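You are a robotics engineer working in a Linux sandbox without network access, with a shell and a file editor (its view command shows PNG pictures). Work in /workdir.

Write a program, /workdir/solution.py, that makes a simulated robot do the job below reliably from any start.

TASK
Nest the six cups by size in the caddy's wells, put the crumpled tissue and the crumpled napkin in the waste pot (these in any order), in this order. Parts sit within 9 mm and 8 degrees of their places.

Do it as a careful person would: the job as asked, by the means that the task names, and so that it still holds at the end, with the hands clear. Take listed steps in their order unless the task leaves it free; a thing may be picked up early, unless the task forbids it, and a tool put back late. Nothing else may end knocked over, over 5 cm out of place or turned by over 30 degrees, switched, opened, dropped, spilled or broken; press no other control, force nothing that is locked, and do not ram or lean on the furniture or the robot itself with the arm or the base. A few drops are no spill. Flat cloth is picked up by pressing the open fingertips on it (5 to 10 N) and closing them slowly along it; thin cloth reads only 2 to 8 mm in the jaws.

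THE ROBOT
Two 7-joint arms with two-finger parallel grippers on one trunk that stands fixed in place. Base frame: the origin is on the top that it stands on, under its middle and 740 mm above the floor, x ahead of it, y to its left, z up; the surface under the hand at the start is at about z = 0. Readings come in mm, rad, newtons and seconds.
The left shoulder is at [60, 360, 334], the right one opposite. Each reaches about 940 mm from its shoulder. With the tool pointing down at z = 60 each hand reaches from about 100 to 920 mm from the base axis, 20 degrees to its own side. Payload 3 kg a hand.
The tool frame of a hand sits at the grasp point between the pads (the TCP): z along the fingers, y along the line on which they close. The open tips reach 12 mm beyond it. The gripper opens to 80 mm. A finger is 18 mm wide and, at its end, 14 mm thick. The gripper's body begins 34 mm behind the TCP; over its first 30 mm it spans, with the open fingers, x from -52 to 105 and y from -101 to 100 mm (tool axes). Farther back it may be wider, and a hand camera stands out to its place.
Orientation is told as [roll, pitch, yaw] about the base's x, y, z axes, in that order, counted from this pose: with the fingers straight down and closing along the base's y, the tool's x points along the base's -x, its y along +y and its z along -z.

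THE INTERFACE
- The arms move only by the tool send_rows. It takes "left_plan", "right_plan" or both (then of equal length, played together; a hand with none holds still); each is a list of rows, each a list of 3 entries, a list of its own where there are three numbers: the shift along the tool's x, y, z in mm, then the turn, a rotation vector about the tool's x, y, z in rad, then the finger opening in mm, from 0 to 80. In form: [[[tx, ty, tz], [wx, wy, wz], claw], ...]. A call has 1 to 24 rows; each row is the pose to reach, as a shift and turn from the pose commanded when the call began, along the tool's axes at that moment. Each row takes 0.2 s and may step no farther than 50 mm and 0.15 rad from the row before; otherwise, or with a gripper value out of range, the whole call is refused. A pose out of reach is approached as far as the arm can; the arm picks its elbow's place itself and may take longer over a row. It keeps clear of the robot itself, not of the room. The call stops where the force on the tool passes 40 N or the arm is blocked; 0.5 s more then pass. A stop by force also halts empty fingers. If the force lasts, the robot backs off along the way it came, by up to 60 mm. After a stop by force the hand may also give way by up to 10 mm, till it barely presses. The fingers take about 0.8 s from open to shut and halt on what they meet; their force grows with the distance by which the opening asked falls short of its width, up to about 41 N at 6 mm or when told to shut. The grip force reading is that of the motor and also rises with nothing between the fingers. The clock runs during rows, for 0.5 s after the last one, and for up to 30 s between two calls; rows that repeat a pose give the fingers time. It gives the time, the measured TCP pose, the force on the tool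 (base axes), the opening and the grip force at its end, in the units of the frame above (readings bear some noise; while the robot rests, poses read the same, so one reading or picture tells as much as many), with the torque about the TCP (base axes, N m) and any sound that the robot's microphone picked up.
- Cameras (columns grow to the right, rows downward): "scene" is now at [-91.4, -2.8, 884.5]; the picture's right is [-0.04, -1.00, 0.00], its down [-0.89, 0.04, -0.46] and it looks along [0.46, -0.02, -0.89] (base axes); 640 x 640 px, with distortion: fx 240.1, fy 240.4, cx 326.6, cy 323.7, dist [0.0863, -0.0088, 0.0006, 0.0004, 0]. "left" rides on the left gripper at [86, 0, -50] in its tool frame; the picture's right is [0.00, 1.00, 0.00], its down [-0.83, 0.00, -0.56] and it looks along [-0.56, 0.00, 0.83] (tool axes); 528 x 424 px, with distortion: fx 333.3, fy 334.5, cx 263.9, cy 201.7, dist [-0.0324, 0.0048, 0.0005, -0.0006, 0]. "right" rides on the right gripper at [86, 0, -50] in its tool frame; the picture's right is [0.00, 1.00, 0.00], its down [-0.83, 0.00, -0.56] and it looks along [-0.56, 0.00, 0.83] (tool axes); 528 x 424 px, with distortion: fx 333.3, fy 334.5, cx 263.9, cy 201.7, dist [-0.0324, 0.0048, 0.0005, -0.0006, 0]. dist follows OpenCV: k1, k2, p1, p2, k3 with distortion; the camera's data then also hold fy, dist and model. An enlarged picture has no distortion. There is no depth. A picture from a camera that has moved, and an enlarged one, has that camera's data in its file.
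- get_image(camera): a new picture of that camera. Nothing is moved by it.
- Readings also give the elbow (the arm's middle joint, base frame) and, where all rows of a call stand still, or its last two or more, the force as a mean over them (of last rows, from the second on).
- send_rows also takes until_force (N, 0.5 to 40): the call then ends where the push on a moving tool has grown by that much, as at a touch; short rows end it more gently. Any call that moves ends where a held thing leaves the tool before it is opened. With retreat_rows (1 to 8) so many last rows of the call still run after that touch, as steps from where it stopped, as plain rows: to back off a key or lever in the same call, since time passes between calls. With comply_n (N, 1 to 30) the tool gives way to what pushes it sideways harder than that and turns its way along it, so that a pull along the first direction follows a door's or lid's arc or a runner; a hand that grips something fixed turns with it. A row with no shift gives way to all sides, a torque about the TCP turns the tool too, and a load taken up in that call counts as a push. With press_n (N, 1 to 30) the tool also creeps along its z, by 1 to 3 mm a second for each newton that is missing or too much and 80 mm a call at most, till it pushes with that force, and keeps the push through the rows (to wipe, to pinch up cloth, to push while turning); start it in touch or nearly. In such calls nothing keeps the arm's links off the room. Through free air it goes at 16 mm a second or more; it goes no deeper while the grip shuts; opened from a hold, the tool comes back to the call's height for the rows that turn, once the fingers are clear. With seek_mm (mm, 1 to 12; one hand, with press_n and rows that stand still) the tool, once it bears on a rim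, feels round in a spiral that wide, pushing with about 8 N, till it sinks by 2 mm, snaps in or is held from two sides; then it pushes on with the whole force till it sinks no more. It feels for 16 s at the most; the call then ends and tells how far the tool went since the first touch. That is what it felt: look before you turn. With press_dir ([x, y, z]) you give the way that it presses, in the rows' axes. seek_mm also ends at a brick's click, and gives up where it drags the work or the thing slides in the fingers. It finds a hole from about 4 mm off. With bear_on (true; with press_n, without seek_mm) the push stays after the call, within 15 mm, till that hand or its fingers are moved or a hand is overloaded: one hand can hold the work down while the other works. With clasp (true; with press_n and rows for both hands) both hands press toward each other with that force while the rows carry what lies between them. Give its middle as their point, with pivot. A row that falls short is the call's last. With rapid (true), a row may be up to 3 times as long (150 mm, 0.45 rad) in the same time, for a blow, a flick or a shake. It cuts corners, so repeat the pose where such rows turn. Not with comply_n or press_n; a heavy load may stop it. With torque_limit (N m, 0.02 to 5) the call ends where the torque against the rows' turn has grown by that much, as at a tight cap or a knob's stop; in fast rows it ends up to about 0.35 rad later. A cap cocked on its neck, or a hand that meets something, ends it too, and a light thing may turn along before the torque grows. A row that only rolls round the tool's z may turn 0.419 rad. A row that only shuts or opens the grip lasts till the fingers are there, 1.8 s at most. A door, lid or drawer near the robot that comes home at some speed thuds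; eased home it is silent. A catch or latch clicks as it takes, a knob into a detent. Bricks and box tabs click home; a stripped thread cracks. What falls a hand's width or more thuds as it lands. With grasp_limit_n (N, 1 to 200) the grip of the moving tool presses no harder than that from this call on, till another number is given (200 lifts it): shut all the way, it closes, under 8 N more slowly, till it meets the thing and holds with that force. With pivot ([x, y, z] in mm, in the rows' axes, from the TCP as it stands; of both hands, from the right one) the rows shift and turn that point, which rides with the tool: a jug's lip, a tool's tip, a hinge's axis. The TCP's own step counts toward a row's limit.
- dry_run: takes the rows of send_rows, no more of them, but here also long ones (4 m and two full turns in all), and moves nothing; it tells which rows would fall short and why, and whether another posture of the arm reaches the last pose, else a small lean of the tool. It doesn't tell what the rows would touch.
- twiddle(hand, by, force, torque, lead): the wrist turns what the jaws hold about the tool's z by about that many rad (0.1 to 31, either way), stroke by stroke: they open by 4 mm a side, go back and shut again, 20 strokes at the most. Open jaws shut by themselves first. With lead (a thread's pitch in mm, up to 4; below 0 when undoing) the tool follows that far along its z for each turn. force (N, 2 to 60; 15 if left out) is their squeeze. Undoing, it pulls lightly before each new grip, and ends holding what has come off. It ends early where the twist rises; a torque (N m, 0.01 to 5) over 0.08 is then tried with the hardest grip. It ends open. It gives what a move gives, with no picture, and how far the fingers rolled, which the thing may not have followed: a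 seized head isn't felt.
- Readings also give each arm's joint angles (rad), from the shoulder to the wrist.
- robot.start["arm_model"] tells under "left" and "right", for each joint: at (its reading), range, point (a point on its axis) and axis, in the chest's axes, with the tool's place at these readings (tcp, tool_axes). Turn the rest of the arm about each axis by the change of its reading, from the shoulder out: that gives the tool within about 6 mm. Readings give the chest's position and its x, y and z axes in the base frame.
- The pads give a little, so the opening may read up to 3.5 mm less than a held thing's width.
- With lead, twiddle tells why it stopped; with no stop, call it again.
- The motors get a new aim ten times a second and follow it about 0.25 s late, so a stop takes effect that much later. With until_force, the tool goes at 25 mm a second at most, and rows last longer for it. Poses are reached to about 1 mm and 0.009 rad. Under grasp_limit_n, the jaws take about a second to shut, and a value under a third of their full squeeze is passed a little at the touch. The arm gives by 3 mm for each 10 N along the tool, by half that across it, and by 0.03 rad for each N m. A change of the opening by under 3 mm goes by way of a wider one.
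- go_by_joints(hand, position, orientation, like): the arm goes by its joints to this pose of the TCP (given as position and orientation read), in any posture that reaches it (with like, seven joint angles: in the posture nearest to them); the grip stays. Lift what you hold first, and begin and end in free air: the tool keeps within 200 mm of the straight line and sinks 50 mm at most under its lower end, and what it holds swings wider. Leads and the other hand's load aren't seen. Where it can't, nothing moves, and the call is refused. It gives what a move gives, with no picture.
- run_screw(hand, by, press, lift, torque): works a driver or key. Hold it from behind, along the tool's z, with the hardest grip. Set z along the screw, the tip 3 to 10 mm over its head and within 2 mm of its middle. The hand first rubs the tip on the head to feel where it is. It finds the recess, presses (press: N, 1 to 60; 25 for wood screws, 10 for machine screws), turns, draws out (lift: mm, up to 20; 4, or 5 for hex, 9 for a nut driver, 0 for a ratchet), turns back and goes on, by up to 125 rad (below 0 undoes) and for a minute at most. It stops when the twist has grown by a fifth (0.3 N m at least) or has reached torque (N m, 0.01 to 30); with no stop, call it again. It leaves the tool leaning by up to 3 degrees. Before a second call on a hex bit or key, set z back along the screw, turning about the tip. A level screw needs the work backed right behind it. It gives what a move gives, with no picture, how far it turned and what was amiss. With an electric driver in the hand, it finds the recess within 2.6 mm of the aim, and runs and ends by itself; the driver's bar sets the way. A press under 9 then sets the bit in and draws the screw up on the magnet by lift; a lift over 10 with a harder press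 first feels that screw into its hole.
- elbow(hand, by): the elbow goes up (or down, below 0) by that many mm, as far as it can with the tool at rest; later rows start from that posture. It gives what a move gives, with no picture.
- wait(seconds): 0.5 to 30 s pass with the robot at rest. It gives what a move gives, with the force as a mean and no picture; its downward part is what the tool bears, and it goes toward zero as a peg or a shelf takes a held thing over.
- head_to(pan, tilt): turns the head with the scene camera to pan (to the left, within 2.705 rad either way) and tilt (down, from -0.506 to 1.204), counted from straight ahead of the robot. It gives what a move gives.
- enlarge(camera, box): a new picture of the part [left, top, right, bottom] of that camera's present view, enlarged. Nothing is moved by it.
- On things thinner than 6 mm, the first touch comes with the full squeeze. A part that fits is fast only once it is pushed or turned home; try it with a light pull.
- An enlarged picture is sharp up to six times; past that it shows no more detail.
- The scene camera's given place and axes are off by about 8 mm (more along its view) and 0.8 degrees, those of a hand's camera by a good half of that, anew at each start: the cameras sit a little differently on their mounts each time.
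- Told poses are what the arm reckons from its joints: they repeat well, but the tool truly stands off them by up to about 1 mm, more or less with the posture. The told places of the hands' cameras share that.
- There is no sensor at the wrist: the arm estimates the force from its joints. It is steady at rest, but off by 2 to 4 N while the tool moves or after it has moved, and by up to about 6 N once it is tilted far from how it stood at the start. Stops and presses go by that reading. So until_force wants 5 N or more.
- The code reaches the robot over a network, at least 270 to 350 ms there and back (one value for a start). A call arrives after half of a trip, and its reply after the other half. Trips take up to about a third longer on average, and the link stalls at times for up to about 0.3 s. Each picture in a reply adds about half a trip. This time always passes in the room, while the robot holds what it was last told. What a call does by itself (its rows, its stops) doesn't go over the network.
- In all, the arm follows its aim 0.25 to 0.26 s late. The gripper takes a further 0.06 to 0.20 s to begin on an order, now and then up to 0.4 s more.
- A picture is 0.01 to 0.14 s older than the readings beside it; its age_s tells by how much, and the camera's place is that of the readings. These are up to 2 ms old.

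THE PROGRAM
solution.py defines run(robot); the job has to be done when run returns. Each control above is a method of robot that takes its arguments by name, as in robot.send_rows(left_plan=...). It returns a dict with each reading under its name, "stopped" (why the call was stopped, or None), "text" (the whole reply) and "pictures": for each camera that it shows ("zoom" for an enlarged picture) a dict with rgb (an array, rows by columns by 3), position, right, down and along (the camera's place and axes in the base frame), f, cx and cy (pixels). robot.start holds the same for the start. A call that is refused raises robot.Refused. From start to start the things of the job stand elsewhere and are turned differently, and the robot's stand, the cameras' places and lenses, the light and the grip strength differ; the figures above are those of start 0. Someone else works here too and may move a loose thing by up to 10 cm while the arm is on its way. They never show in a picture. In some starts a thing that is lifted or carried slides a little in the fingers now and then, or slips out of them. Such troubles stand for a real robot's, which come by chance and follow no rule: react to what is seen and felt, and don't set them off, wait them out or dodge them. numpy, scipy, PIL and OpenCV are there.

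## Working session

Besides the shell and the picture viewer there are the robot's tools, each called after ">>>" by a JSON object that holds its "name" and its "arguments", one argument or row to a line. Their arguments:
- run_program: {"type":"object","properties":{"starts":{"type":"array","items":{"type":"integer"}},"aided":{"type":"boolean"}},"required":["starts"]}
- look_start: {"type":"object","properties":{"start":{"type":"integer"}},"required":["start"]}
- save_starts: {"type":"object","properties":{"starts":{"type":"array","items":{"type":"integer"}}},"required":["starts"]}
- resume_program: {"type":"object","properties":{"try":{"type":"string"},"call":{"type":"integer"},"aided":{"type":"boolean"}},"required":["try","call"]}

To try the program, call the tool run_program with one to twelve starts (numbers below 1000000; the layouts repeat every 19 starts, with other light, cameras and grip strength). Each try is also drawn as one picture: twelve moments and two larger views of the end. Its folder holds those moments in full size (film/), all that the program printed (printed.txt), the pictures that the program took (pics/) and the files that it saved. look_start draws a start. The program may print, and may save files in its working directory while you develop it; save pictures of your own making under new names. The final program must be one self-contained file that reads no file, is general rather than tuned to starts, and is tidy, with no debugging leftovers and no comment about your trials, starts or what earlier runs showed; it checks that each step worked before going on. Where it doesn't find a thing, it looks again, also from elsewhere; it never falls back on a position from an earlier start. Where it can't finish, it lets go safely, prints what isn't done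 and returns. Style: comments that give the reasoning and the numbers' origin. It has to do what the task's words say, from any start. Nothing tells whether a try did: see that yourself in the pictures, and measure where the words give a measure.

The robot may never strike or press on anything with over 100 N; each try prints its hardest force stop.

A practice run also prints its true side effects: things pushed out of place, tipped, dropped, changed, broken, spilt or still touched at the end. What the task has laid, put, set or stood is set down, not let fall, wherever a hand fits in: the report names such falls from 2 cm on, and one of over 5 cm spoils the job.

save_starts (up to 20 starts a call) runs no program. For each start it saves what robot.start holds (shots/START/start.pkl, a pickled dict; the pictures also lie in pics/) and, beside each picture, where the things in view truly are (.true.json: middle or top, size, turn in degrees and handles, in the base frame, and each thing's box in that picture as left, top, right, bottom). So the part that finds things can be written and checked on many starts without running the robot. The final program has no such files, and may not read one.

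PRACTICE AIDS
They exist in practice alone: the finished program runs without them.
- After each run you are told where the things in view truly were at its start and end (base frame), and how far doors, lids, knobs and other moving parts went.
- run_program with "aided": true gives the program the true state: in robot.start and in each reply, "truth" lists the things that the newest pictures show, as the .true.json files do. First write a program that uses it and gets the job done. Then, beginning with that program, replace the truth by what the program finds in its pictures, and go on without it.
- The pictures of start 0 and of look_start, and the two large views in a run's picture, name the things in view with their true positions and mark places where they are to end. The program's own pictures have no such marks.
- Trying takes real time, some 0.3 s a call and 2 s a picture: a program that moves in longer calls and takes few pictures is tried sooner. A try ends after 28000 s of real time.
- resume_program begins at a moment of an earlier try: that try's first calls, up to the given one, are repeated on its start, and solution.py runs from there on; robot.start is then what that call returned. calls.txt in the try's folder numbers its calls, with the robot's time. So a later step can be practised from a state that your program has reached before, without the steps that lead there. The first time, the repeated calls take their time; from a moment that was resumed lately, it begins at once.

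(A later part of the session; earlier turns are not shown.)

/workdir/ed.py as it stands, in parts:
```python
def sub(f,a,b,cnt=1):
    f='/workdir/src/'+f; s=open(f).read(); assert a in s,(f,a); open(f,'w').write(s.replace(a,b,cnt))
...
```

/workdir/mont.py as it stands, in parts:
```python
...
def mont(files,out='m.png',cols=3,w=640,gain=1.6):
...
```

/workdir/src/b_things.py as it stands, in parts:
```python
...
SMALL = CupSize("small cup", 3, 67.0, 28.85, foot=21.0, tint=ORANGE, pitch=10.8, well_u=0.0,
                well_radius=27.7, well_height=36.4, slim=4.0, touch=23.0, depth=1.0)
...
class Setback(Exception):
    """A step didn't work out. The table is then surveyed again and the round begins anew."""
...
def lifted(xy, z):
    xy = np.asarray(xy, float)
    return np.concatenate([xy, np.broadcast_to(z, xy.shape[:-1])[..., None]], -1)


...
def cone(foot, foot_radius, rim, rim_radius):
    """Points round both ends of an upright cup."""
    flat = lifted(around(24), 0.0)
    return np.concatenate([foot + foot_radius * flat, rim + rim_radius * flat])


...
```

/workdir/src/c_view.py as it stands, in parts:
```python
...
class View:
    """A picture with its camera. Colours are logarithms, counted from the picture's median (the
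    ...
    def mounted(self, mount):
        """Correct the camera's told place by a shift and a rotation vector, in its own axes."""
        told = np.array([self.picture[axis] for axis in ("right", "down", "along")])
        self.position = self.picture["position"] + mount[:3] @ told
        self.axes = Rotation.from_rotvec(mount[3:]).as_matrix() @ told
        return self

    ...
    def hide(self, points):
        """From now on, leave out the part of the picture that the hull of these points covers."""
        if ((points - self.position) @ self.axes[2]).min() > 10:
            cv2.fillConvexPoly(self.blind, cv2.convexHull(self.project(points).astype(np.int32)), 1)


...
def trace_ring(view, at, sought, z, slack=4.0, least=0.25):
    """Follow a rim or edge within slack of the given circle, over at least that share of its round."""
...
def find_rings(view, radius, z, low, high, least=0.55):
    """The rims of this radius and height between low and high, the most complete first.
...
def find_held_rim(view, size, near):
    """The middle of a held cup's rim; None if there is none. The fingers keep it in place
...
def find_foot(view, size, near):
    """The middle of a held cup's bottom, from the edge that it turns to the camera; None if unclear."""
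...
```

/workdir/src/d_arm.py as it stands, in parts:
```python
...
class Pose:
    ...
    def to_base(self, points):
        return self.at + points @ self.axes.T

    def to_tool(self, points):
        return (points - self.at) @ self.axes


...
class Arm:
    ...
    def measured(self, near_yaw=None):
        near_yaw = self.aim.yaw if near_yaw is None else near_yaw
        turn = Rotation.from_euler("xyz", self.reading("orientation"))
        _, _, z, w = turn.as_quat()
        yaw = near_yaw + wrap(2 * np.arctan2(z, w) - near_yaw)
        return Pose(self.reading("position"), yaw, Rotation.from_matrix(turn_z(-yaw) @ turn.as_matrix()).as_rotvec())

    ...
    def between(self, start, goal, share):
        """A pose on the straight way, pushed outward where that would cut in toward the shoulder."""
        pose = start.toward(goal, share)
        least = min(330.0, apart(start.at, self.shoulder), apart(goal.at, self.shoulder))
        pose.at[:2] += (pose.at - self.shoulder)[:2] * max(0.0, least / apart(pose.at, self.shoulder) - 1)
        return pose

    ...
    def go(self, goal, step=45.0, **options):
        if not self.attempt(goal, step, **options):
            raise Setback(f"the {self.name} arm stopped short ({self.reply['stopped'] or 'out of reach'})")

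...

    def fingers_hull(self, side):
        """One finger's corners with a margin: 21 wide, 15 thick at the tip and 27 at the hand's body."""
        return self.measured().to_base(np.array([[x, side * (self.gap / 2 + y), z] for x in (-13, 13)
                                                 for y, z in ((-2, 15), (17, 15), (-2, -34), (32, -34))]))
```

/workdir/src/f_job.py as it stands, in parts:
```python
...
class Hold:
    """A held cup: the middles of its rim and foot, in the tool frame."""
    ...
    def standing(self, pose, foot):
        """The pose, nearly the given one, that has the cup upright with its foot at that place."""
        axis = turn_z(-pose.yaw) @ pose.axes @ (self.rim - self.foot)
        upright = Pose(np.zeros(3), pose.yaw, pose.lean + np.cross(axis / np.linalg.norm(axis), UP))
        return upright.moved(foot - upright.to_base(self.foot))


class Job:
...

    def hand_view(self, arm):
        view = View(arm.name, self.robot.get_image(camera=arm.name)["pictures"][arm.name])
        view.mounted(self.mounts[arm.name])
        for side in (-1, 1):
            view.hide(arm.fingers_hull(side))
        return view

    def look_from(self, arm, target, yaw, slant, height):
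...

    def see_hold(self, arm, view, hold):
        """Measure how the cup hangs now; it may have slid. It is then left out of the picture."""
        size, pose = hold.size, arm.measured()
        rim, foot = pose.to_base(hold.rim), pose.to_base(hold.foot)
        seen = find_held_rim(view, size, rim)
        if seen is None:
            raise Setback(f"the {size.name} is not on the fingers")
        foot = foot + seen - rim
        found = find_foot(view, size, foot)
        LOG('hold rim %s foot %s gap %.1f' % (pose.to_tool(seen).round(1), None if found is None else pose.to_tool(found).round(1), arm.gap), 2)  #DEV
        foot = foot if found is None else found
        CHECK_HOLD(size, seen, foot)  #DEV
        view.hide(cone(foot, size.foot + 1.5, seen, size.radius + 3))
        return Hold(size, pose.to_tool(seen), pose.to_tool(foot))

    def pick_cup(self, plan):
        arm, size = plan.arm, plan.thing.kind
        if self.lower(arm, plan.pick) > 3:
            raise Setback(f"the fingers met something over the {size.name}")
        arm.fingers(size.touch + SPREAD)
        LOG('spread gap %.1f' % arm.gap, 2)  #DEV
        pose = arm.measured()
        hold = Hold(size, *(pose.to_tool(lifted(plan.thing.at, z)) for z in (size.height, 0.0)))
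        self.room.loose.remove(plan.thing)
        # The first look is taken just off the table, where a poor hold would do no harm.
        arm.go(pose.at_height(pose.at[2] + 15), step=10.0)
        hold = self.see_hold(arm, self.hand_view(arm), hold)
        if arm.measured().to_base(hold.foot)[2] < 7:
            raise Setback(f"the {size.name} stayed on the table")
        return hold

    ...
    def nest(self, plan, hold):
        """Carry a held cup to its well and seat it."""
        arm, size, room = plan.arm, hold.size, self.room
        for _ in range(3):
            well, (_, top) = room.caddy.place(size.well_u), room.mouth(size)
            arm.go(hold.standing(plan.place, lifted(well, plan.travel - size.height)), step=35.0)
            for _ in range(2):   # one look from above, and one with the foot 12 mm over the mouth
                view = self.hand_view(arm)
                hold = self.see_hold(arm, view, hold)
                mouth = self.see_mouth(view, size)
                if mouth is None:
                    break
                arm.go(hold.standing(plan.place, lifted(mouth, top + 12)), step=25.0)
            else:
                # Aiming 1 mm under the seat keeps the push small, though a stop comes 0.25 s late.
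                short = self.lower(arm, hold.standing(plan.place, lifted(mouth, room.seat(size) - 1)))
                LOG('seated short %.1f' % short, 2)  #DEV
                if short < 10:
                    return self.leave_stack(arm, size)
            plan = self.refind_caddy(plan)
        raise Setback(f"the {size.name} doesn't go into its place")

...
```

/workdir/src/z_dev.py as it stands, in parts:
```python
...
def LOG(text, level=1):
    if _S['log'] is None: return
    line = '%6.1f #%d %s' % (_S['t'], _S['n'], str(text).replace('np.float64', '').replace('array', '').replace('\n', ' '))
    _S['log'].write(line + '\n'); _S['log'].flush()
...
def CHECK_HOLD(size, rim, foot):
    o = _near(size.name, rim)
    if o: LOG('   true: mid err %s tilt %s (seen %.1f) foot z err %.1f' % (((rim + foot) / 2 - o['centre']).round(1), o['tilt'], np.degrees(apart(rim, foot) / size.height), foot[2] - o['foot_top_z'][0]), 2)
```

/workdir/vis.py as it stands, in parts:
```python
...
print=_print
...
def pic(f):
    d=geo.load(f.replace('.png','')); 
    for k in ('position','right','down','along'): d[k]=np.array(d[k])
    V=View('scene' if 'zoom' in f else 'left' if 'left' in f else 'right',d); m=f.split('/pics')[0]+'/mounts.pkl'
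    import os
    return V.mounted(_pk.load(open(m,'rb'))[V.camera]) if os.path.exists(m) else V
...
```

```bash
cd /workdir; cat src/z_dev.py build.py ed.py vis.py mont.py; cat lay.py | head -40
```

```text
import pickle as _pk
_S = {'t': 0.0, 'truth': [], 'n': 0, 'log': open('log.txt', 'w') if __name__ != 'vis' else None}
def LOG(text, level=1):
    if _S['log'] is None: return
    line = '%6.1f #%d %s' % (_S['t'], _S['n'], str(text).replace('np.float64', '').replace('array', '').replace('\n', ' '))
    _S['log'].write(line + '\n'); _S['log'].flush()
_print = print
def print(*a):
    LOG(' '.join(map(str, a))); _print(*a)
class SPY:
    def __init__(s, r): s.r, s.start, s.Refused = r, r.start, r.Refused
    def __getattr__(s, n):
        def f(**k):
            _S['n'] += 1
            rep = getattr(s.r, n)(**k)
            _S['t'] = rep.get('time_s', _S['t'])
            if rep.get('truth'):
                _S['truth'] = rep['truth'] + ([o for o in _S['truth'] if o not in rep['truth']] if n == 'enlarge' and _S.get('last') == 'enlarge' else [])
            _S['last'] = n
            if 'thud' in rep.get('text', '') or 'ound' in rep.get('text', '').replace('round', ''): LOG('TEXT ' + rep['text'][:300])
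            return rep
        return f
def _near(kind, at):
    key = {'small cup': 'small', 'large cup': 'large', 'paper wad': 'crumpled', 'caddy': 'caddy'}[kind]
    c = [o for o in _S['truth'] if key in o['name']]
    return min(c, key=lambda o: apart(o['centre'], at)) if c else None
def CHECK_THING(t):
    o = _near(t.kind.name, t.at)
    LOG('seen %s %s err %s' % (t.kind.name, t.at.round(1), o and (t.at - o['centre'][:2]).round(1)), 2)
def CHECK_ROOM(room):
    o = _near('caddy', room.caddy.at)
    out = 'survey caddy %s %.0f err %s' % (room.caddy.at.round(), np.degrees(wrap(room.caddy.yaw)), o and ((room.caddy.at - o['centre'][:2]).round(), round(np.degrees(wrap(room.caddy.yaw - np.radians(o['yaw']))), 1)))
    for t in room.loose:
        o = _near(t.kind.name, t.at); out += ' %s%s%s' % (t.kind.name[0], t.at.round().astype(int), 'e%.0f' % apart(o['centre'], t.at) if o else '')
    LOG(out)
def CHECK_HOLD(size, rim, foot):
    o = _near(size.name, rim)
    if o: LOG('   true: mid err %s tilt %s (seen %.1f) foot z err %.1f' % (((rim + foot) / 2 - o['centre']).round(1), o['tilt'], np.degrees(apart(rim, foot) / size.height), foot[2] - o['foot_top_z'][0]), 2)
import sys,re
parts=['a_head','b_things','c_view','d_arm','e_room','f_job']
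s=''.join(open(f'/workdir/src/{p}.py').read() for p in parts)
if 'final' in sys.argv:
    s=''.join(l for l in s.splitlines(True) if not l.rstrip().endswith('#DEV'))
    s=re.sub(r'Refused as why:\n(?!.*why)','Refused:\n',s)
else: s+=open('/workdir/src/z_dev.py').read()
open('/workdir/solution.py','w').write(s); compile(s,'solution.py','exec'); print(len(s.splitlines()),'lines')

def sub(f,a,b,cnt=1):
    f='/workdir/src/'+f; s=open(f).read(); assert a in s,(f,a); open(f,'w').write(s.replace(a,b,cnt))
def between(f,a,b,new):
    f='/workdir/src/'+f; s=open(f).read(); i=s.index(a); j=s.index(b,i); open(f,'w').write(s[:i]+new+s[j:])
import numpy as np,cv2,dev,time,json,glob,geo
for f in ('a_head','b_things','c_view','d_arm','e_room','f_job','z_dev'): exec(open('/workdir/src/'+f+'.py').read(),globals())
print=_print
def LOG(t,l=1): print('  ',t)
def pic(f):
    d=geo.load(f.replace('.png','')); 
    for k in ('position','right','down','along'): d[k]=np.array(d[k])
    V=View('scene' if 'zoom' in f else 'left' if 'left' in f else 'right',d); m=f.split('/pics')[0]+'/mounts.pkl'
    import os
    return V.mounted(_pk.load(open(m,'rb'))[V.camera]) if os.path.exists(m) else V
def hand_pose(V):
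    # tool pose from the told camera
    c,s=np.cos(.595),np.sin(.595); C=np.array([[0,1,0],[-c,0,-s],[-s,0,c]]); axes=np.array([V.picture[k] for k in ('right','down','along')]).T@C
    return V.picture['position']-axes@CAMERA_PLACE,axes
import sys,cv2,numpy as np
def mont(files,out='m.png',cols=3,w=640,gain=1.6):
    ims=[]
    for f in files:
        im=cv2.imread(f) if isinstance(f,str) else f
        s=w/im.shape[1]; im=cv2.resize(im,None,fx=s,fy=s,interpolation=cv2.INTER_CUBIC)
        im=np.clip(im*float(gain),0,255).astype(np.uint8)
        if isinstance(f,str): cv2.putText(im,f.split('/')[-1][:-4],(4,14),0,.5,(0,255,255),1)
        ims.append(im)
    rows=[]
    for i in range(0,len(ims),cols):
        r=ims[i:i+cols]; h=max(x.shape[0] for x in r)
        R=np.zeros((h,w*cols,3),np.uint8)
        for j,x in enumerate(r): R[:x.shape[0],j*w:j*w+x.shape[1]]=x[:,:w]
        rows.append(R)
    cv2.imwrite(out,np.vstack(rows))
if __name__=='__main__':
    mont(sys.argv[3:],cols=int(sys.argv[1]),w=int(sys.argv[2]))cat: lay.py: No such file or directory
```

```bash
cd /workdir; cat > e1.py <<'EOF'
from ed import *
sub('f_job.py','''    def hand_view(self, arm):
        view = View(arm.name, self.robot.get_image(camera=arm.name)["pictures"][arm.name])
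        view.mounted(self.mounts[arm.name])
        for side in (-1, 1):
            view.hide(arm.fingers_hull(side))
        return view
''','''    def picture(self, arm):
        return View(arm.name, self.robot.get_image(camera=arm.name)["pictures"][arm.name]).mounted(self.mounts[arm.name])

    def hand_view(self, arm):
        return arm.hide_fingers(self.picture(arm))
''')
between('d_arm.py','    def fingers_hull','\n\n\n' if False else '-34))]))','''    def hide_fingers(self, view):
        """Leave them out of a picture, with a margin: 21 wide, 15 thick at the tip and 27 at the hand's body."""
        for side in (-1, 1):
            view.hide(self.measured().to_base(np.array([[x, side * (self.gap / 2 + y), z] for x in (-13, 13)
                                                        for y, z in ((-2, 15), (17, 15), (-2, -34), (32, @@''')
sub('d_arm.py','@@-34))]))','-34))])))\n        return view')
between('f_job.py','    def see_hold','    def pick_cup','''    def see_hold(self, arm, hold, afresh=False):
        """Check that the cup still hangs on the fingers, and measure it again if it has slid or if
        asked to. Returns the hold, and the picture with cup and fingers left out."""
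        size, pose, view = hold.size, arm.measured(), self.picture(arm)
        rim, foot = pose.to_base(hold.rim), pose.to_base(hold.foot)
        seen = find_held_rim(view, size, rim)
        if seen is None:
            raise Setback(f"the {size.name} is not on the fingers")
        LOG('hold rim %s gap %.1f' % (pose.to_tool(seen).round(1), arm.gap), 2)  #DEV
        if afresh or abs(seen[2] - rim[2]) > 2:
            rim, foot = seen, foot + seen - rim
            found = find_foot(view, size, foot)
            LOG('   foot %s' % (None if found is None else pose.to_tool(found).round(1),), 2)  #DEV
            foot = foot if found is None else found
        CHECK_HOLD(size, rim, foot)  #DEV
        view.hide(cone(foot, size.foot + 1.5, rim, size.radius + 3))
        return Hold(size, pose.to_tool(rim), pose.to_tool(foot)), arm.hide_fingers(view)

''')
sub('f_job.py','''        hold = self.see_hold(arm, self.hand_view(arm), hold)
        if arm.measured()''','''        hold, _ = self.see_hold(arm, hold, afresh=True)
        if arm.measured()''')
sub('f_job.py','''                view = self.hand_view(arm)
                hold = self.see_hold(arm, view, hold)
''','''                hold, view = self.see_hold(arm, hold)
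''')
sub('f_job.py','''        hold = self.see_hold(arm, self.hand_view(arm), hold)
        arm.go(hold.standing(pose, lifted(spot, 15.0))''','''        hold, _ = self.see_hold(arm, hold)
        arm.go(hold.standing(pose, lifted(spot, 15.0))''')
EOF
python3 e1.py; tail -8 src/d_arm.py; python3 build.py
```

```text
    def hide_fingers(self, view):
        """Leave them out of a picture, with a margin: 21 wide, 15 thick at the tip and 27 at the hand's body."""
        for side in (-1, 1):
            view.hide(self.measured().to_base(np.array([[x, side * (self.gap / 2 + y), z] for x in (-13, 13)
                                                        for y, z in ((-2, 15), (17, 15), (-2, -34), (32, -34))])))
        return view

1278 lines
```

>>> {"name": "run_program", "arguments": {
  "starts": [0,9],
  "aided": true
}}

```text
start 0: the program ran to its end; ended at 321 s after 161 calls; force stops 0; side effects: none; picture: runs/012_start0/film.png
truly, at the start (base frame, mm): cup caddy middle [268.0, 17.0, 35.0], turned -105.0 degrees; small used cup middle [232.0, -232.0, 34.0], turned 120.0 degrees; small used cup middle [483.0, 203.0, 34.0], turned -9.0 degrees; small used cup middle [417.0, -82.0, 34.0], turned -69.0 degrees; large used cup middle [273.0, 249.0, 78.0], turned 168.0 degrees; large used cup middle [445.0, 329.0, 78.0], turned 38.0 degrees; large used cup middle [427.0, -258.0, 78.0], turned -11.0 degrees; crumpled tissue middle [282.0, -323.0, 14.0], turned 74.0 degrees; waste pot top [247.0, -61.0, 14.0], turned -105.0 degrees; crumpled napkin middle [263.0, 416.0, 12.0], turned -51.0 degrees
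truly, at the end (base frame, mm): cup caddy middle [268.0, 17.0, 35.0], turned -105.0 degrees; small used cup middle [232.0, -232.0, 34.0], turned 120.0 degrees; small used cup middle [482.0, 204.0, 34.0], turned -7.0 degrees; small used cup middle [268.0, 17.0, 48.0], turned -99.0 degrees; large used cup middle [273.0, 249.0, 78.0], turned 168.0 degrees; large used cup middle [445.0, 329.0, 78.0], turned 38.0 degrees; large used cup middle [427.0, -258.0, 78.0], turned -11.0 degrees; crumpled tissue middle [282.0, -323.0, 14.0], turned 74.0 degrees; waste pot top [247.0, -61.0, 14.0], turned -105.0 degrees; crumpled napkin middle [263.0, 416.0, 12.0], turned -51.0 degrees
Setback: the small cup is no longer where it was.
Setback: the small cup is no longer where it was.
Setback: the small cup is no longer where it was.
Setback: the small cup is not on the fingers.
Setback: the small cup is no longer where it was.
Setback: the small cup is not on the fingers.
small cups in the caddy: 1 of 3
large cups in the caddy: 0 of 3
paper wads in the caddy: 0 of 2

start 9: the program ran to its end; ended at 267 s after 137 calls; force stops 0; side effects: none; picture: runs/012_start9/film.png
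truly, at the start (base frame, mm): cup caddy middle [227.0, -39.0, 35.0], turned -94.0 degrees; small used cup middle [246.0, -251.0, 34.0], turned 82.0 degrees; small used cup middle [599.0, 18.0, 34.0], turned -10.0 degrees; small used cup middle [395.0, -7.0, 34.0], turned -177.0 degrees; large used cup middle [331.0, 190.0, 78.0], turned 168.0 degrees; large used cup middle [516.0, 264.0, 78.0], turned 152.0 degrees; large used cup middle [417.0, -206.0, 78.0], turned -99.0 degrees; crumpled tissue middle [378.0, -348.0, 14.0], turned 72.0 degrees; waste pot top [222.0, -119.0, 14.0], turned -94.0 degrees; crumpled napkin middle [366.0, 322.0, 12.0], turned 118.0 degrees
truly, at the end (base frame, mm): cup caddy middle [283.0, -72.0, 35.0], turned -93.0 degrees; small used cup middle [246.0, -251.0, 34.0], turned 82.0 degrees; small used cup middle [599.0, 18.0, 34.0], turned -10.0 degrees; small used cup middle [283.0, -72.0, 48.0], turned -162.0 degrees; large used cup middle [331.0, 190.0, 78.0], turned 168.0 degrees; large used cup middle [516.0, 264.0, 78.0], turned 152.0 degrees; large used cup middle [417.0, -206.0, 78.0], turned -99.0 degrees; crumpled tissue middle [378.0, -348.0, 14.0], turned 72.0 degrees; waste pot top [279.0, -152.0, 14.0], turned -93.0 degrees; crumpled napkin middle [366.0, 322.0, 12.0], turned 118.0 degrees
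Setback: the small cup is no longer where it was.
Setback: the small cup is no longer where it was.
Setback: the small cup is no longer where it was.
Setback: the small cup is no longer where it was.
Setback: the small cup is no longer where it was.
Setback: the small cup is no longer where it was.
small cups in the caddy: 1 of 3
large cups in the caddy: 0 of 3
paper wads in the caddy: 0 of 2
```

```bash
cd /workdir; grep -v "score" runs/012_start0/log.txt | cut -c1-210; echo; grep -v "score" runs/012_start9/log.txt | cut -c1-210; ls runs/012_start0/pics | grep png | tr '\n' ' '
```

```text
  76.0 #38 calibrated 33 rings misfit 0.65 [('scene', 8), ('left', 13), ('right', 12)]
  81.7 #41 survey caddy [267.  16.] -105 err (([-1., -1.]), (0.3)) l[272 250]e2 l[443 331]e2 l[ 427 -257]e1 s[482 204]e2 s[416 -81]e2 s[ 231 -232]e1 p[ 280 -322]e2
  81.7 #42 plan right small cup at [416. -81.] cost 0.5 pick yaw 0.79 lean 0.00 room 35 place yaw 0.26 lean 0.00 room 44 refusals 0
  89.9 #44 seen small cup [416.4 -80.9] err [-0.6  1.1]
  93.0 #46 seen small cup [417.9 -80.2] err [0.9 1.8]
  98.7 #49 spread gap 22.6
 100.4 #51 rim contrast 0.51
 100.4 #51 hold rim [ 0.2  0.3 -1.5] gap 22.8
 100.4 #51 foot contrast 0.40
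 100.4 #51    foot [ 0.9 -0.  65.5]
 100.4 #51    true: mid err [1.2 1.2 0.1] tilt 0 (seen 1.0) foot z err 0.6
 105.9 #54 rim contrast 0.73
 105.9 #54 hold rim [0.2 0.3 0. ] gap 22.8
 105.9 #54    true: mid err [ 2.4  0.4 -0.5] tilt 1 (seen 0.2) foot z err 1.0
 105.9 #54 mouth (([267.8,  18.3]), ([1.1, 2.5]), (0.06), (1.0))
 109.0 #56 rim contrast 0.77
 109.0 #56 hold rim [ 0.2  0.3 -1. ] gap 22.8
 109.0 #56    true: mid err [ 0.9  1.6 -0.3] tilt 1 (seen 0.2) foot z err 1.2
 109.0 #56 mouth (([269.5,  18.1]), ([2.8, 2.3]), (0.55), (0.52))
 114.2 #59 short right goal [269.8  17.9  78.5] now [270.1  18.   79.9]: stopped in row 4 (right hand): the force on the tool changed by as much as was asked; the commanded pose now lies on the row's line, as f
 114.2 #59 seated short 1.4
 117.8 #62 stack [2.6 1.7 0.3]
 123.2 #66 survey caddy [267.  16.] -105 err (([-1., -1.]), (0.3)) l[272 250]e2 l[443 331]e2 l[ 427 -257]e1 s[482 205]e2 s[ 231 -232]e1 p[ 280 -322]e2
 128.6 #68 plan left small cup at [ 231. -232.] cost 0.6 pick yaw -3.40 lean 0.00 room 37 place yaw -3.40 lean 0.00 room 41 refusals 0
 138.3 #71 seen small cup [ 231.7 -232.4] err [-0.3 -0.4]
 141.5 #73 Setback: the small cup is no longer where it was.
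 151.5 #78 survey caddy [267.  16.] -105 err (([-1., -1.]), (0.3)) l[272 250]e2 l[443 331]e2 l[ 427 -257]e1 s[482 204]e2 s[ 231 -232]e1 p[ 280 -322]e2
 157.0 #80 plan left small cup at [ 231. -232.] cost 0.9 pick yaw -3.40 lean 0.00 room 37 place yaw -3.40 lean 0.00 room 41 refusals 0
 166.0 #83 seen small cup [ 231.8 -232.5] err [-0.2 -0.5]
 169.2 #85 Setback: the small cup is no longer where it was.
 178.5 #90 survey caddy [267.  16.] -105 err (([-1., -1.]), (0.3)) l[272 250]e2 l[443 331]e2 l[ 427 -257]e1 s[482 204]e2 s[ 231 -232]e1 p[ 280 -322]e2 p[262 416]e1
 183.9 #92 plan left small cup at [ 231. -232.] cost 1.2 pick yaw -3.40 lean 0.00 room 37 place yaw -3.40 lean 0.00 room 41 refusals 0
 192.9 #95 seen small cup [ 231.6 -232.7] err [-0.4 -0.7]
 196.0 #97 Setback: the small cup is no longer where it was.
 205.6 #102 survey caddy [267.  16.] -105 err (([-1., -1.]), (0.3)) l[272 250]e2 l[443 331]e2 l[ 427 -257]e1 s[482 204]e2 s[ 231 -232]e1 p[ 280 -322]e2 p[260 417]e3
 205.6 #103 plan right small cup at [482. 204.] cost 1.5 pick yaw 1.31 lean 0.00 room 22 place yaw 1.31 lean 0.00 room 41 refusals 0
 214.1 #105 seen small cup [483.  203.7] err [0.  0.7]
 217.2 #107 seen small cup [483.8 204.8] err [0.8 1.8]
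 223.2 #110 spread gap 22.8
 224.8 #112 rim contrast 0.57
 224.8 #112 hold rim [ 0.1  0.4 -1.5] gap 23.0
 224.8 #112 foot contrast 0.42
 224.8 #112    foot [ 0.9 -0.1 65.5]
 224.8 #112    true: mid err [ 0.9  1.2 -0.3] tilt 0 (seen 0.9) foot z err 0.2
 230.9 #115 rim contrast 0.14
 230.9 #115 carry setback: the small cup is not on the fingers
 235.7 #118 rim contrast 0.37
 235.7 #118 hold rim [ 0.1  0.4 -1. ] gap 23.0
 235.7 #118    true: mid err [ 1.3  0.8 -0.4] tilt 1 (seen 0.1) foot z err 1.1
 241.9 #121 short right goal [484.2 204.8  64.5] now [484.1 204.4  65.9]: stopped in row 1 (right hand): the force on the tool changed by as much as was asked; the commanded pose now lies on the row's line, as 
 243.4 #122 Setback: the small cup is not on the fingers.
 248.8 #126 survey caddy [267.  16.] -105 err (([-1., -1.]), (0.3)) l[272 250]e2 l[443 331]e2 l[ 427 -257]e1 s[482 204]e2 s[ 231 -232]e1 p[ 281 -322]e2 p[260 416]e2
 254.4 #128 plan left small cup at [ 231. -232.] cost 1.5 pick yaw -3.40 lean 0.00 room 37 place yaw -3.40 lean 0.00 room 41 refusals 0
 264.1 #131 seen small cup [ 232.  -232.1] err [-0.  -0.1]
 268.0 #133 Setback: the small cup is no longer where it was.
 277.6 #138 survey caddy [267.  16.] -105 err (([-1., -1.]), (0.3)) l[272 250]e2 l[443 331]e2 l[ 427 -257]e1 s[482 204]e2 s[ 231 -232]e1 p[ 280 -322]e2 p[260 416]e2
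 277.6 #139 plan right small cup at [482. 204.] cost 1.8 pick yaw 1.31 lean 0.00 room 22 place yaw 1.31 lean 0.00 room 41 refusals 0
 286.2 #141 seen small cup [482.8 203.9] err [-0.2  0.9]
 289.3 #143 seen small cup [483.5 205.1] err [0.5 2.1]
 294.9 #146 spread gap 23.0
 296.6 #148 rim contrast 0.57
 296.6 #148 hold rim [0.3 0.5 0.5] gap 23.1
 296.6 #148 foot contrast 0.40
 296.6 #148    foot [ 2.   0.2 67.5]
 296.6 #148    true: mid err [ 0.5  1.7 -1.7] tilt 0 (seen 1.3) foot z err -0.2
 302.7 #151 rim contrast 0.16
 302.7 #151 carry setback: the small cup is not on the fingers
 306.4 #153 rim contrast 0.42
 306.4 #153 hold rim [0.3 0.5 1.5] gap 23.3
 306.4 #153    true: mid err [ 0.2  2.1 -1. ] tilt 1 (seen 0.3) foot z err 0.5
 313.6 #157 Setback: the small cup is not on the fingers.
 319.8 #161 survey caddy [267.  16.] -105 err (([-1., -1.]), (0.3)) l[272 250]e2 l[443 331]e2 l[ 427 -257]e1 s[481 205]e1 s[ 231 -232]e1 p[ 280 -322]e2
 319.8 #161 small cups in the caddy: 1 of 3
 319.8 #161 large cups in the caddy: 0 of 3
 319.8 #161 paper wads in the caddy: 0 of 2

  73.0 #38 calibrated 37 rings misfit 0.84 [('scene', 8), ('left', 16), ('right', 13)]
  78.3 #41 survey caddy [228. -39.] -94 err (([ 0., -0.]), (-0.2)) l[330 190]e1 l[ 417 -206]e0 l[515 264]e1 s[599  18]e0 s[ 245 -251]e1 s[395  -6]e1 p[ 378 -346]e2 p[363 320]e4
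  78.3 #42 plan left small cup at [395.  -6.] cost 0.5 pick yaw -3.14 lean 0.00 room 50 place yaw -3.40 lean 0.00 room 44 refusals 0
  89.6 #45 seen small cup [396.5  -6.8] err [1.5 0.2]
  92.7 #47 Setback: the small cup is no longer where it was.
 100.5 #51 survey caddy [228. -39.] -94 err (([ 0., -0.]), (-0.2)) l[330 190]e1 l[ 417 -206]e0 l[515 264]e1 s[599  18]e0 s[ 245 -251]e1 s[395  -6]e1 p[ 378 -346]e2 p[364 320]e2
 100.5 #52 plan right small cup at [395.  -6.] cost 0.8 pick yaw 0.00 lean 0.15 room 50 place yaw 0.52 lean 0.15 room 41 refusals 0
 108.1 #54 seen small cup [395.5  -5.5] err [0.5 1.5]
 111.9 #56 seen small cup [396.6  -6. ] err [1.6 1. ]
 117.6 #59 spread gap 22.6
 119.2 #61 rim contrast 0.58
 119.2 #61 hold rim [-0.2  1.1 -1.3] gap 22.6
 119.2 #61 foot contrast 0.44
 119.2 #61    foot [-9.4  1.  65.1]
 119.2 #61    true: mid err [0.5 0.5 0. ] tilt 1 (seen 1.0) foot z err 0.5
 124.4 #64 rim contrast 0.73
 124.4 #64 hold rim [-0.3  1.1 -0.8] gap 22.6
 124.4 #64    true: mid err [ 1.2  1.4 -0.3] tilt 1 (seen 0.2) foot z err 1.2
 124.4 #64 mouth (([227.3, -37.6]), ([-0.2,  1.5]), (0.18), (1.0))
 127.4 #66 rim contrast 0.61
 127.4 #66 hold rim [-0.3  1.1 -0.8] gap 22.6
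 127.4 #66    true: mid err [0.  0.6 0.8] tilt 1 (seen 0.2) foot z err 2.3
 127.4 #66 mouth None
 132.8 #71 rim contrast 0.43
 132.8 #71 hold rim [-0.3  1.1 -0.8] gap 22.6
 132.8 #71    true: mid err [-0.1  0.7  0.2] tilt 1 (seen 0.1) foot z err 1.7
 132.8 #71 mouth (([282.7, -70.6]), ([-0.6,  0.9]), (0.2), (1.0))
 135.8 #73 rim contrast 0.74
 135.8 #73 hold rim [-0.3  1.1 -0.8] gap 22.6
 135.8 #73    true: mid err [0.6 1.1 0. ] tilt 1 (seen 0.1) foot z err 1.5
 135.8 #73 mouth (([283.7, -70.7]), ([0.4, 0.8]), (0.61), (0.5))
 141.1 #76 short right goal [283.6 -71.8  78.8] now [284.3 -71.1  80.6]: stopped in row 4 (right hand): the force on the tool changed by as much as was asked; the commanded pose now lies on the row's line, as f
 141.1 #76 seated short 1.8
 144.6 #79 stack [-0.6  0.5  1.2]
 150.2 #83 survey caddy [283. -72.] -93 err (([ 0., -0.]), (-0.2)) l[330 190]e1 l[ 417 -206]e0 l[515 264]e1 s[599  18]e0 s[ 245 -251]e1 p[ 378 -346]e3 p[363 320]e4
 155.7 #85 plan left small cup at [ 245. -251.] cost 0.9 pick yaw -2.36 lean 0.00 room 30 place yaw -2.36 lean 0.00 room 40 refusals 0
 163.0 #88 seen small cup [ 245.4 -251. ] err [-0.6 -0. ]
 166.1 #90 Setback: the small cup is no longer where it was.
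 175.1 #95 survey caddy [283. -72.] -93 err (([0., 0.]), (-0.2)) l[330 190]e1 l[ 417 -206]e0 l[515 264]e1 s[599  18]e0 s[ 245 -251]e1 p[ 378 -346]e2 p[363 320]e4
 175.1 #96 plan right small cup at [599.  18.] cost 1.0 pick yaw 2.36 lean 0.15 room 30 place yaw 1.31 lean 0.15 room 36 refusals 0
 183.5 #98 seen small cup [599.2  17.3] err [ 0.2 -0.7]
 186.5 #100 Setback: the small cup is no longer where it was.
 192.6 #104 survey caddy [283. -72.] -93 err (([0., 0.]), (-0.2)) l[330 190]e1 l[ 417 -206]e0 l[515 264]e1 s[599  18]e0 s[ 245 -251]e1 p[ 378 -346]e2 p[363 320]e4
 198.0 #106 plan left small cup at [ 245. -251.] cost 1.2 pick yaw -3.40 lean 0.00 room 30 place yaw -3.40 lean 0.00 room 41 refusals 0
 207.6 #109 seen small cup [ 247.2 -251.7] err [ 1.2 -0.7]
 210.7 #111 Setback: the small cup is no longer where it was.
 220.7 #116 survey caddy [283. -72.] -93 err (([ 0., -0.]), (-0.2)) l[330 190]e1 l[ 417 -206]e0 l[515 264]e1 s[599  18]e0 s[ 245 -251]e1 p[ 378 -346]e2 p[364 319]e4
 220.7 #117 plan right small cup at [599.  18.] cost 1.3 pick yaw 2.36 lean 0.15 room 30 place yaw 1.31 lean 0.15 room 36 refusals 0
 228.9 #119 seen small cup [599.2  17.2] err [ 0.2 -0.8]
 232.0 #121 Setback: the small cup is no longer where it was.
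 238.7 #125 survey caddy [283. -72.] -93 err (([0., 0.]), (-0.2)) l[330 190]e1 l[ 417 -206]e0 l[515 264]e1 s[599  18]e0 s[ 245 -251]e1 p[ 378 -346]e2 p[363 320]e4
 244.9 #127 plan left small cup at [ 245. -251.] cost 1.5 pick yaw -3.40 lean 0.00 room 30 place yaw -3.40 lean 0.00 room 41 refusals 0
 253.8 #130 seen small cup [ 247.5 -251.4] err [ 1.5 -0.4]
 256.9 #132 Setback: the small cup is no longer where it was.
 266.1 #137 survey caddy [283. -72.] -93 err (([0., 0.]), (-0.2)) l[330 190]e1 l[ 417 -206]e0 l[515 264]e1 s[599  18]e0 s[ 245 -251]e1 p[ 378 -346]e2 p[363 320]e4
 266.1 #137 small cups in the caddy: 1 of 3
 266.1 #137 large cups in the caddy: 0 of 3
 266.1 #137 paper wads in the caddy: 0 of 2
000_left.png 000_right.png 000_scene.png 005_zoom.png 006_zoom.png 011_left.png 015_left.png 019_left.png 022_left.png 026_left.png 033_right.png 037_right.png 041_right.png 045_right.png 048_right.png 051_zoom.png 052_zoom.png 056_right.png 058_right.png 064_right.png 068_right.png 071_right.png 078_right.png 082_zoom.png 083_zoom.png 089_left.png 091_left.png 096_zoom.png 097_zoom.png 104_left.png 106_left.png 111_zoom.png 112_zoom.png 118_left.png 120_left.png 125_zoom.png 126_zoom.png 129_right.png 132_right.png 137_right.png 141_right.png 144_right.png 152_zoom.png 153_zoom.png 159_left.png 161_left.png 166_zoom.png 167_zoom.png 170_right.png 172_right.png 178_right.png 181_right.png 183_right.png 191_zoom.png 192_zoom.png 
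```

```bash
cd /workdir; ls runs/012_start9/pics | grep png | tr '\n' ' '; P=runs/012_start0/pics; python3 mont.py 3 528 $P/058_right.png $P/091_left.png $P/132_right.png $P/137_right.png $P/141_right.png $P/144_right.png $P/068_right.png $P/071_right.png $P/078_right.png
```

```text
000_left.png 000_right.png 000_scene.png 005_zoom.png 006_zoom.png 011_left.png 015_left.png 019_left.png 023_left.png 026_left.png 033_right.png 037_right.png 041_right.png 045_right.png 048_right.png 051_zoom.png 053_zoom.png 058_left.png 061_left.png 065_zoom.png 066_zoom.png 070_right.png 072_right.png 078_right.png 082_right.png 084_right.png 086_right.png 090_right.png 092_right.png 099_right.png 103_zoom.png 104_zoom.png 110_left.png 113_left.png 118_zoom.png 119_zoom.png 122_right.png 125_right.png 128_zoom.png 129_zoom.png 135_left.png 138_left.png 142_zoom.png 143_zoom.png 147_right.png 149_right.png 153_zoom.png 154_zoom.png 160_left.png 162_left.png 167_zoom.png 168_zoom.png 
```

View /workdir/m.png

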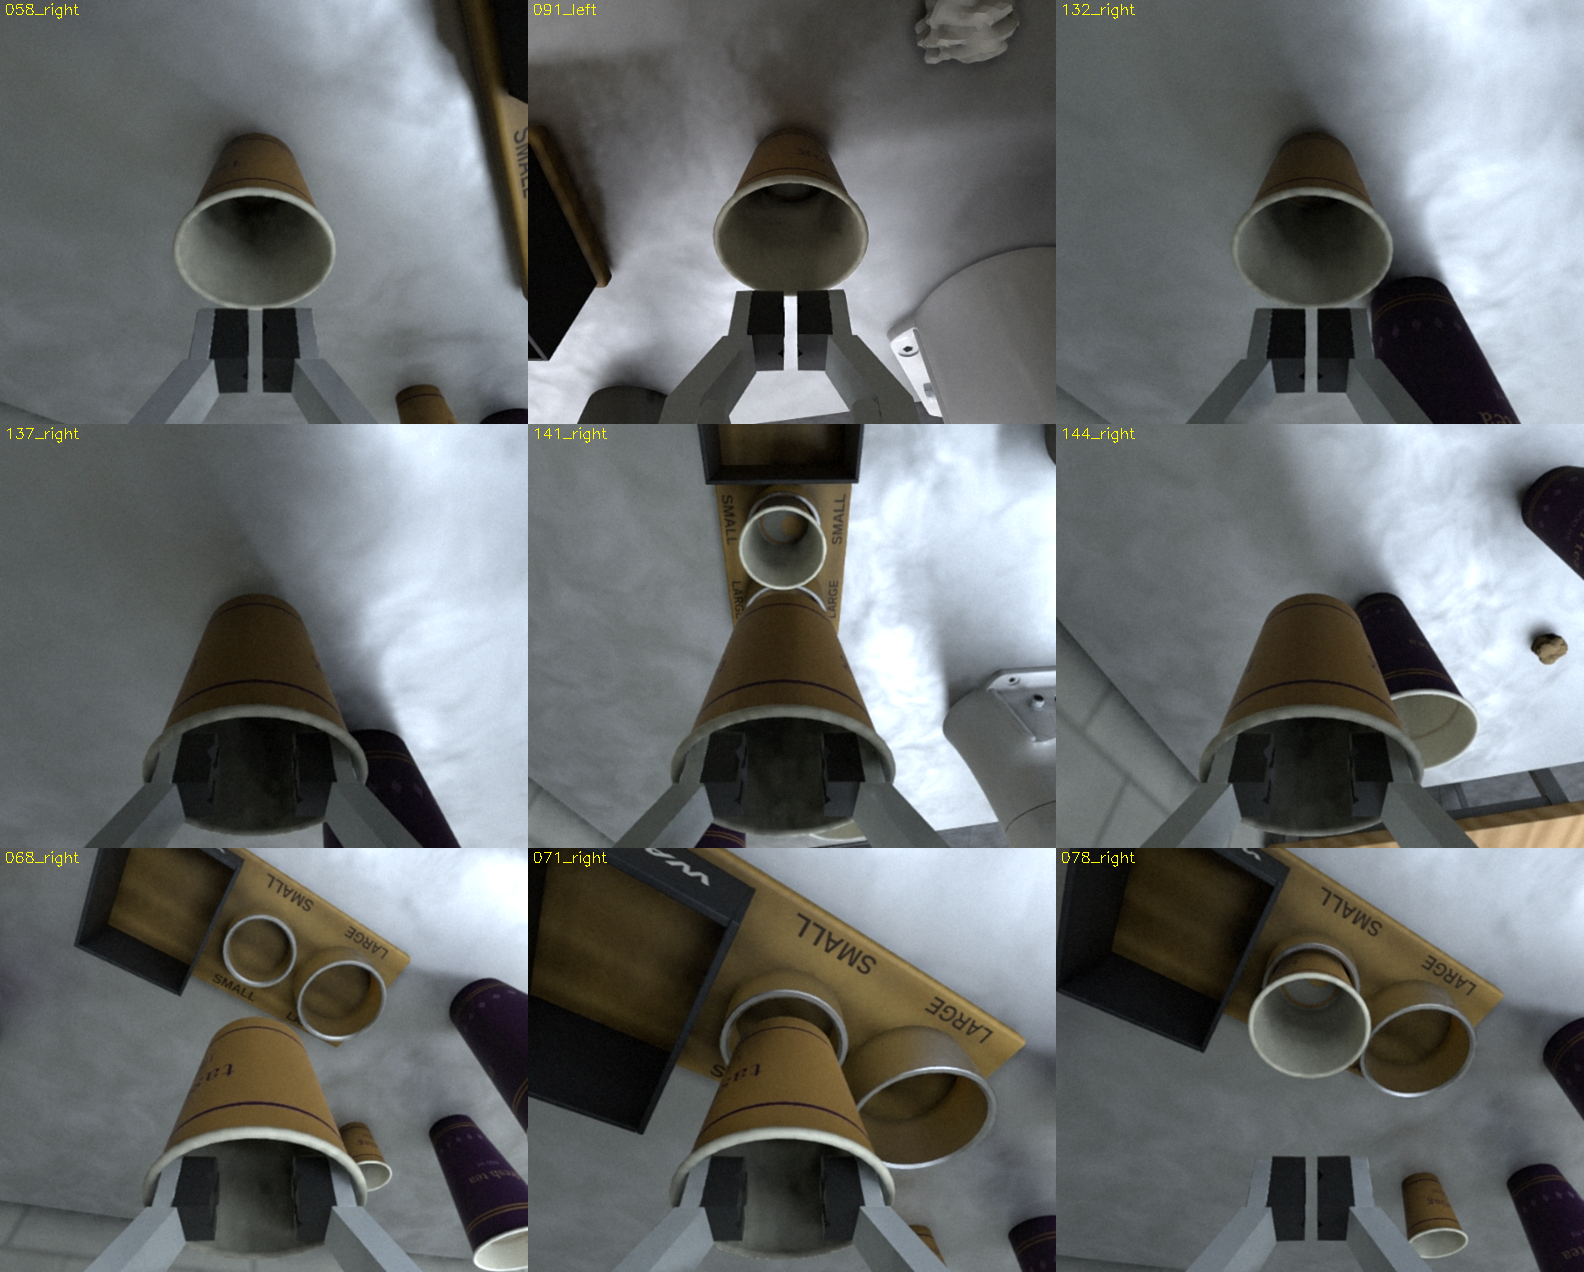

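```bash
cd /workdir; cat > t13.py <<'EOF'
from vis import *
cases=[('runs/012_start0/pics/%s.png'%n,at) for n,at in (('058_right',(417,-82)),('091_left',(232,-232)),('106_left',(232,-232)),('132_right',(483,203)))]+[('runs/012_start9/pics/%s.png'%n,at) for n,at in (('061_left',(395,-7)),('072_right',(395,-7)),('113_left',(246,-251)),('125_right',(599,18)),('138_left',(246,-251)))]
for f,at in cases:
    V=pic(f); at=np.array(at,float)
    r=trace_ring(V,at,SMALL.radius,SMALL.height,least=0.1)
    rs=find_rings(V,SMALL.radius,SMALL.height,at-160,at+160)
    print(f, r and ((r.at-at).round(1),round(r.radius,2),round(r.share,2)), [((r.at-at).round(1),round(r.share,2)) for r in rs])
import mont
mont.mont([f for f,_ in cases],cols=3,w=528)
EOF
python3 t13.py
```

```text
runs/012_start0/pics/058_right.png (array([1. , 1.8]), np.float64(29.44), np.float64(0.92)) [(array([0.9, 1.8]), np.float64(0.92))]
runs/012_start0/pics/091_left.png (array([ 0.8, -0.8]), np.float64(27.6), np.float64(0.58)) [(array([ 0.8, -0.9]), np.float64(0.58))]
runs/012_start0/pics/106_left.png (array([ 0.9, -0.9]), np.float64(27.61), np.float64(0.56)) [(array([ 0.9, -0.9]), np.float64(0.56))]
runs/012_start0/pics/132_right.png (array([0.9, 2.1]), np.float64(29.22), np.float64(0.76)) [(array([1. , 2.1]), np.float64(0.77))]
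runs/012_start9/pics/061_left.png (array([ 0.9, -0. ]), np.float64(29.14), np.float64(0.58)) [(array([0.9, 0. ]), np.float64(0.58))]
runs/012_start9/pics/072_right.png (array([1.6, 1. ]), np.float64(29.41), np.float64(0.83)) [(array([1.6, 1. ]), np.float64(0.83))]
runs/012_start9/pics/113_left.png (array([1.9, 0.2]), np.float64(27.67), np.float64(0.68)) [(array([-0.1,  0.7]), np.float64(0.57))]
runs/012_start9/pics/125_right.png (array([ 0.4, -0.1]), np.float64(27.42), np.float64(0.53)) []
runs/012_start9/pics/138_left.png (array([ 1.9, -1.2]), np.float64(27.44), np.float64(0.53)) []
```

View /workdir/m.png

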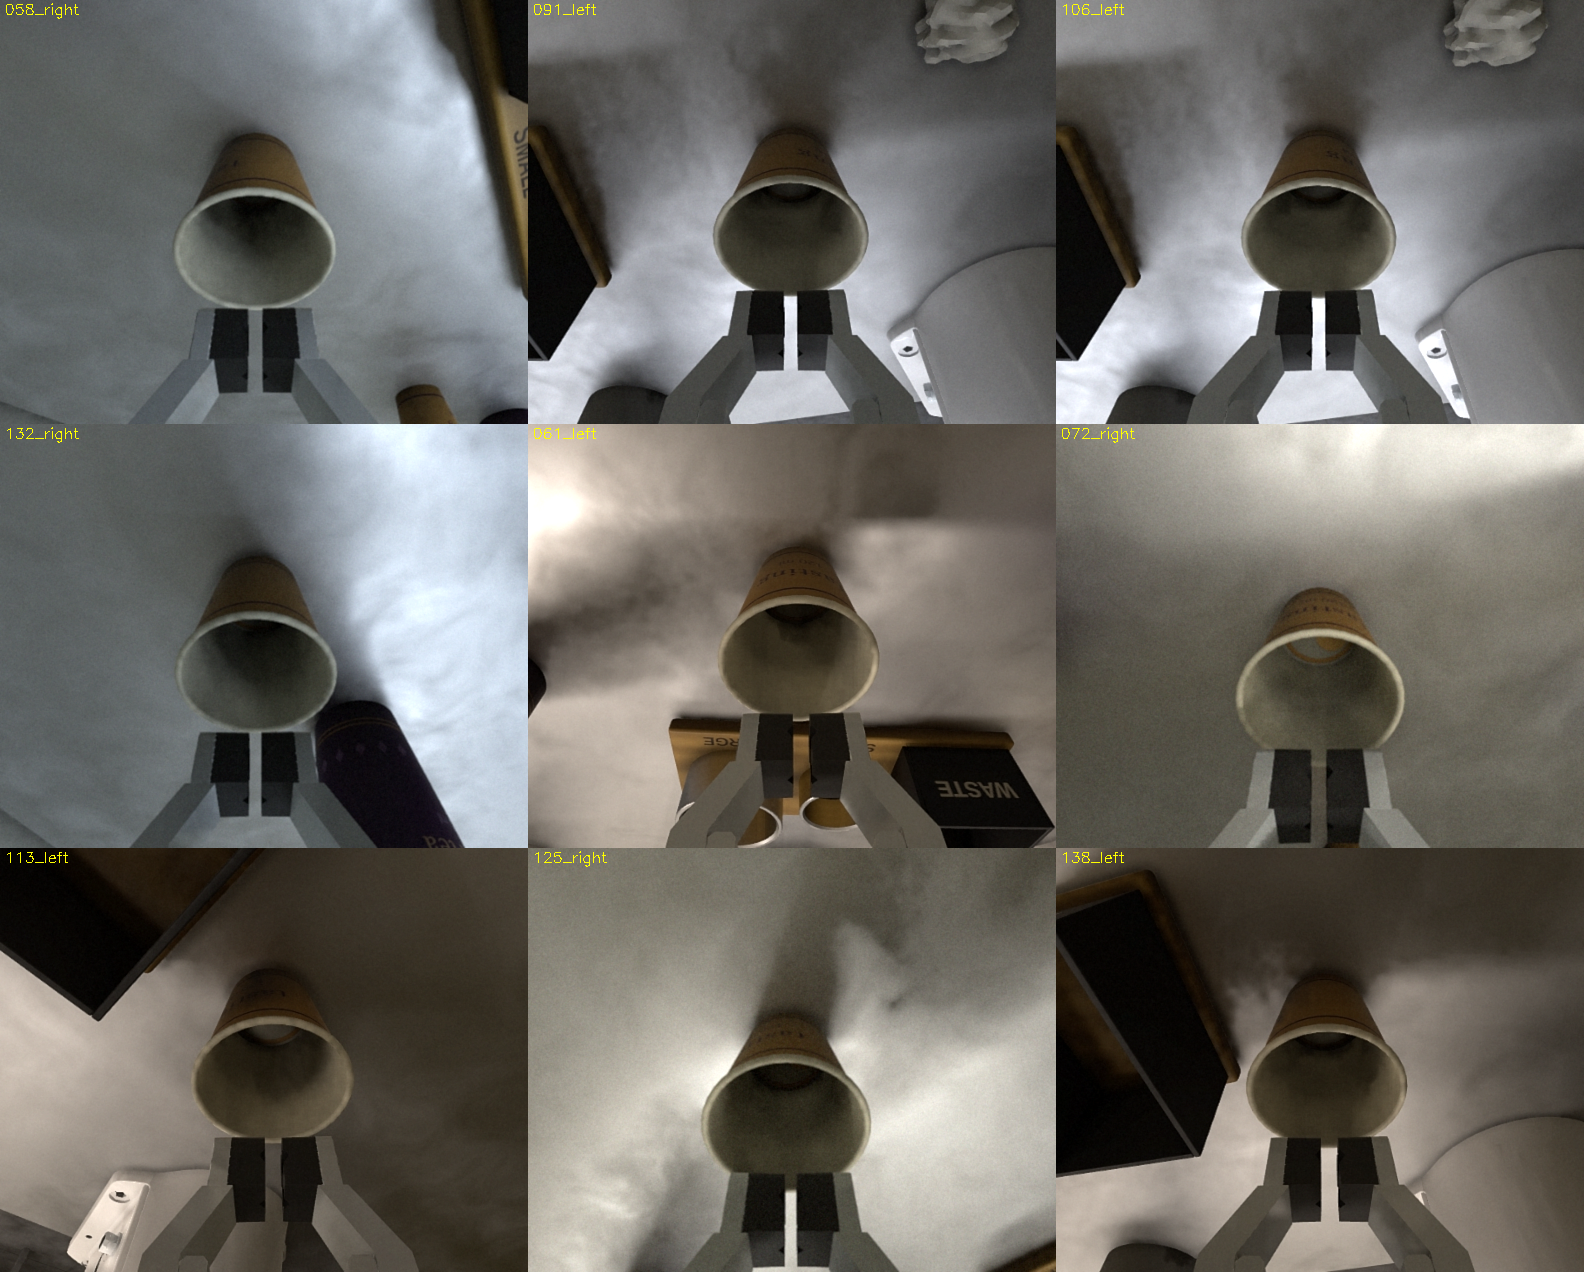

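```bash
cd /workdir; df -h . | tail -1; ls runs/012_start0/ runs/012_start0/pics | head -14; cat runs/012_start0/pics/091_left.json | head -c 900; echo; cat dev.py | head -30; sed -n 1,12p runs/012_start0/calls.txt | cut -c1-160; ls runs
```

```text
/dev/vda        252G  1.8G   80G   3% /
runs/012_start0/:
calls.txt
film
film.png
log.txt
mounts.pkl
pics
printed.txt
solution.py

runs/012_start0/pics:
000_left.json
000_left.png
000_right.json
{"position": [313.9, -253.9, 158.4], "right": [-0.2579, -0.9662, 0.0018], "down": [-0.7997, 0.2145, 0.5609], "along": [-0.5423, 0.1432, -0.8279], "f": 333.3, "cx": 263.9, "cy": 201.7, "fy": 334.5, "dist": [-0.0324, 0.0048, 0.0005, -0.0006, 0], "model": "radial", "age_s": 0.031}
import pickle,glob,numpy as np,cv2,mont
def logs(pat='runs/009_*'):
    return {d.split('start')[1]:pickle.load(open(d+'/log.pkl','rb')) for d in sorted(glob.glob(pat))}
def bgr(p): return np.ascontiguousarray(p['rgb'][:,:,::-1])
1 0.9 s send_rows
2 3.9 s go_by_joints
3 7.1 s go_by_joints
4 7.5 s enlarge
5 8.1 s enlarge
6 9.9 s dry_run
7 15.7 s send_rows
8 18.2 s send_rows
9 18.6 s get_image
10 20.1 s dry_run
11 24.5 s send_rows
12 24.9 s get_image
002_start0
003_start0
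004_start9
005_start9
006_start0
007_start0
008_start5
009_start11
009_start16
009_start24
009_start32
009_start46
009_start6
010_start0
010_start9
011_start0
011_start9
012_start0
012_start9
```

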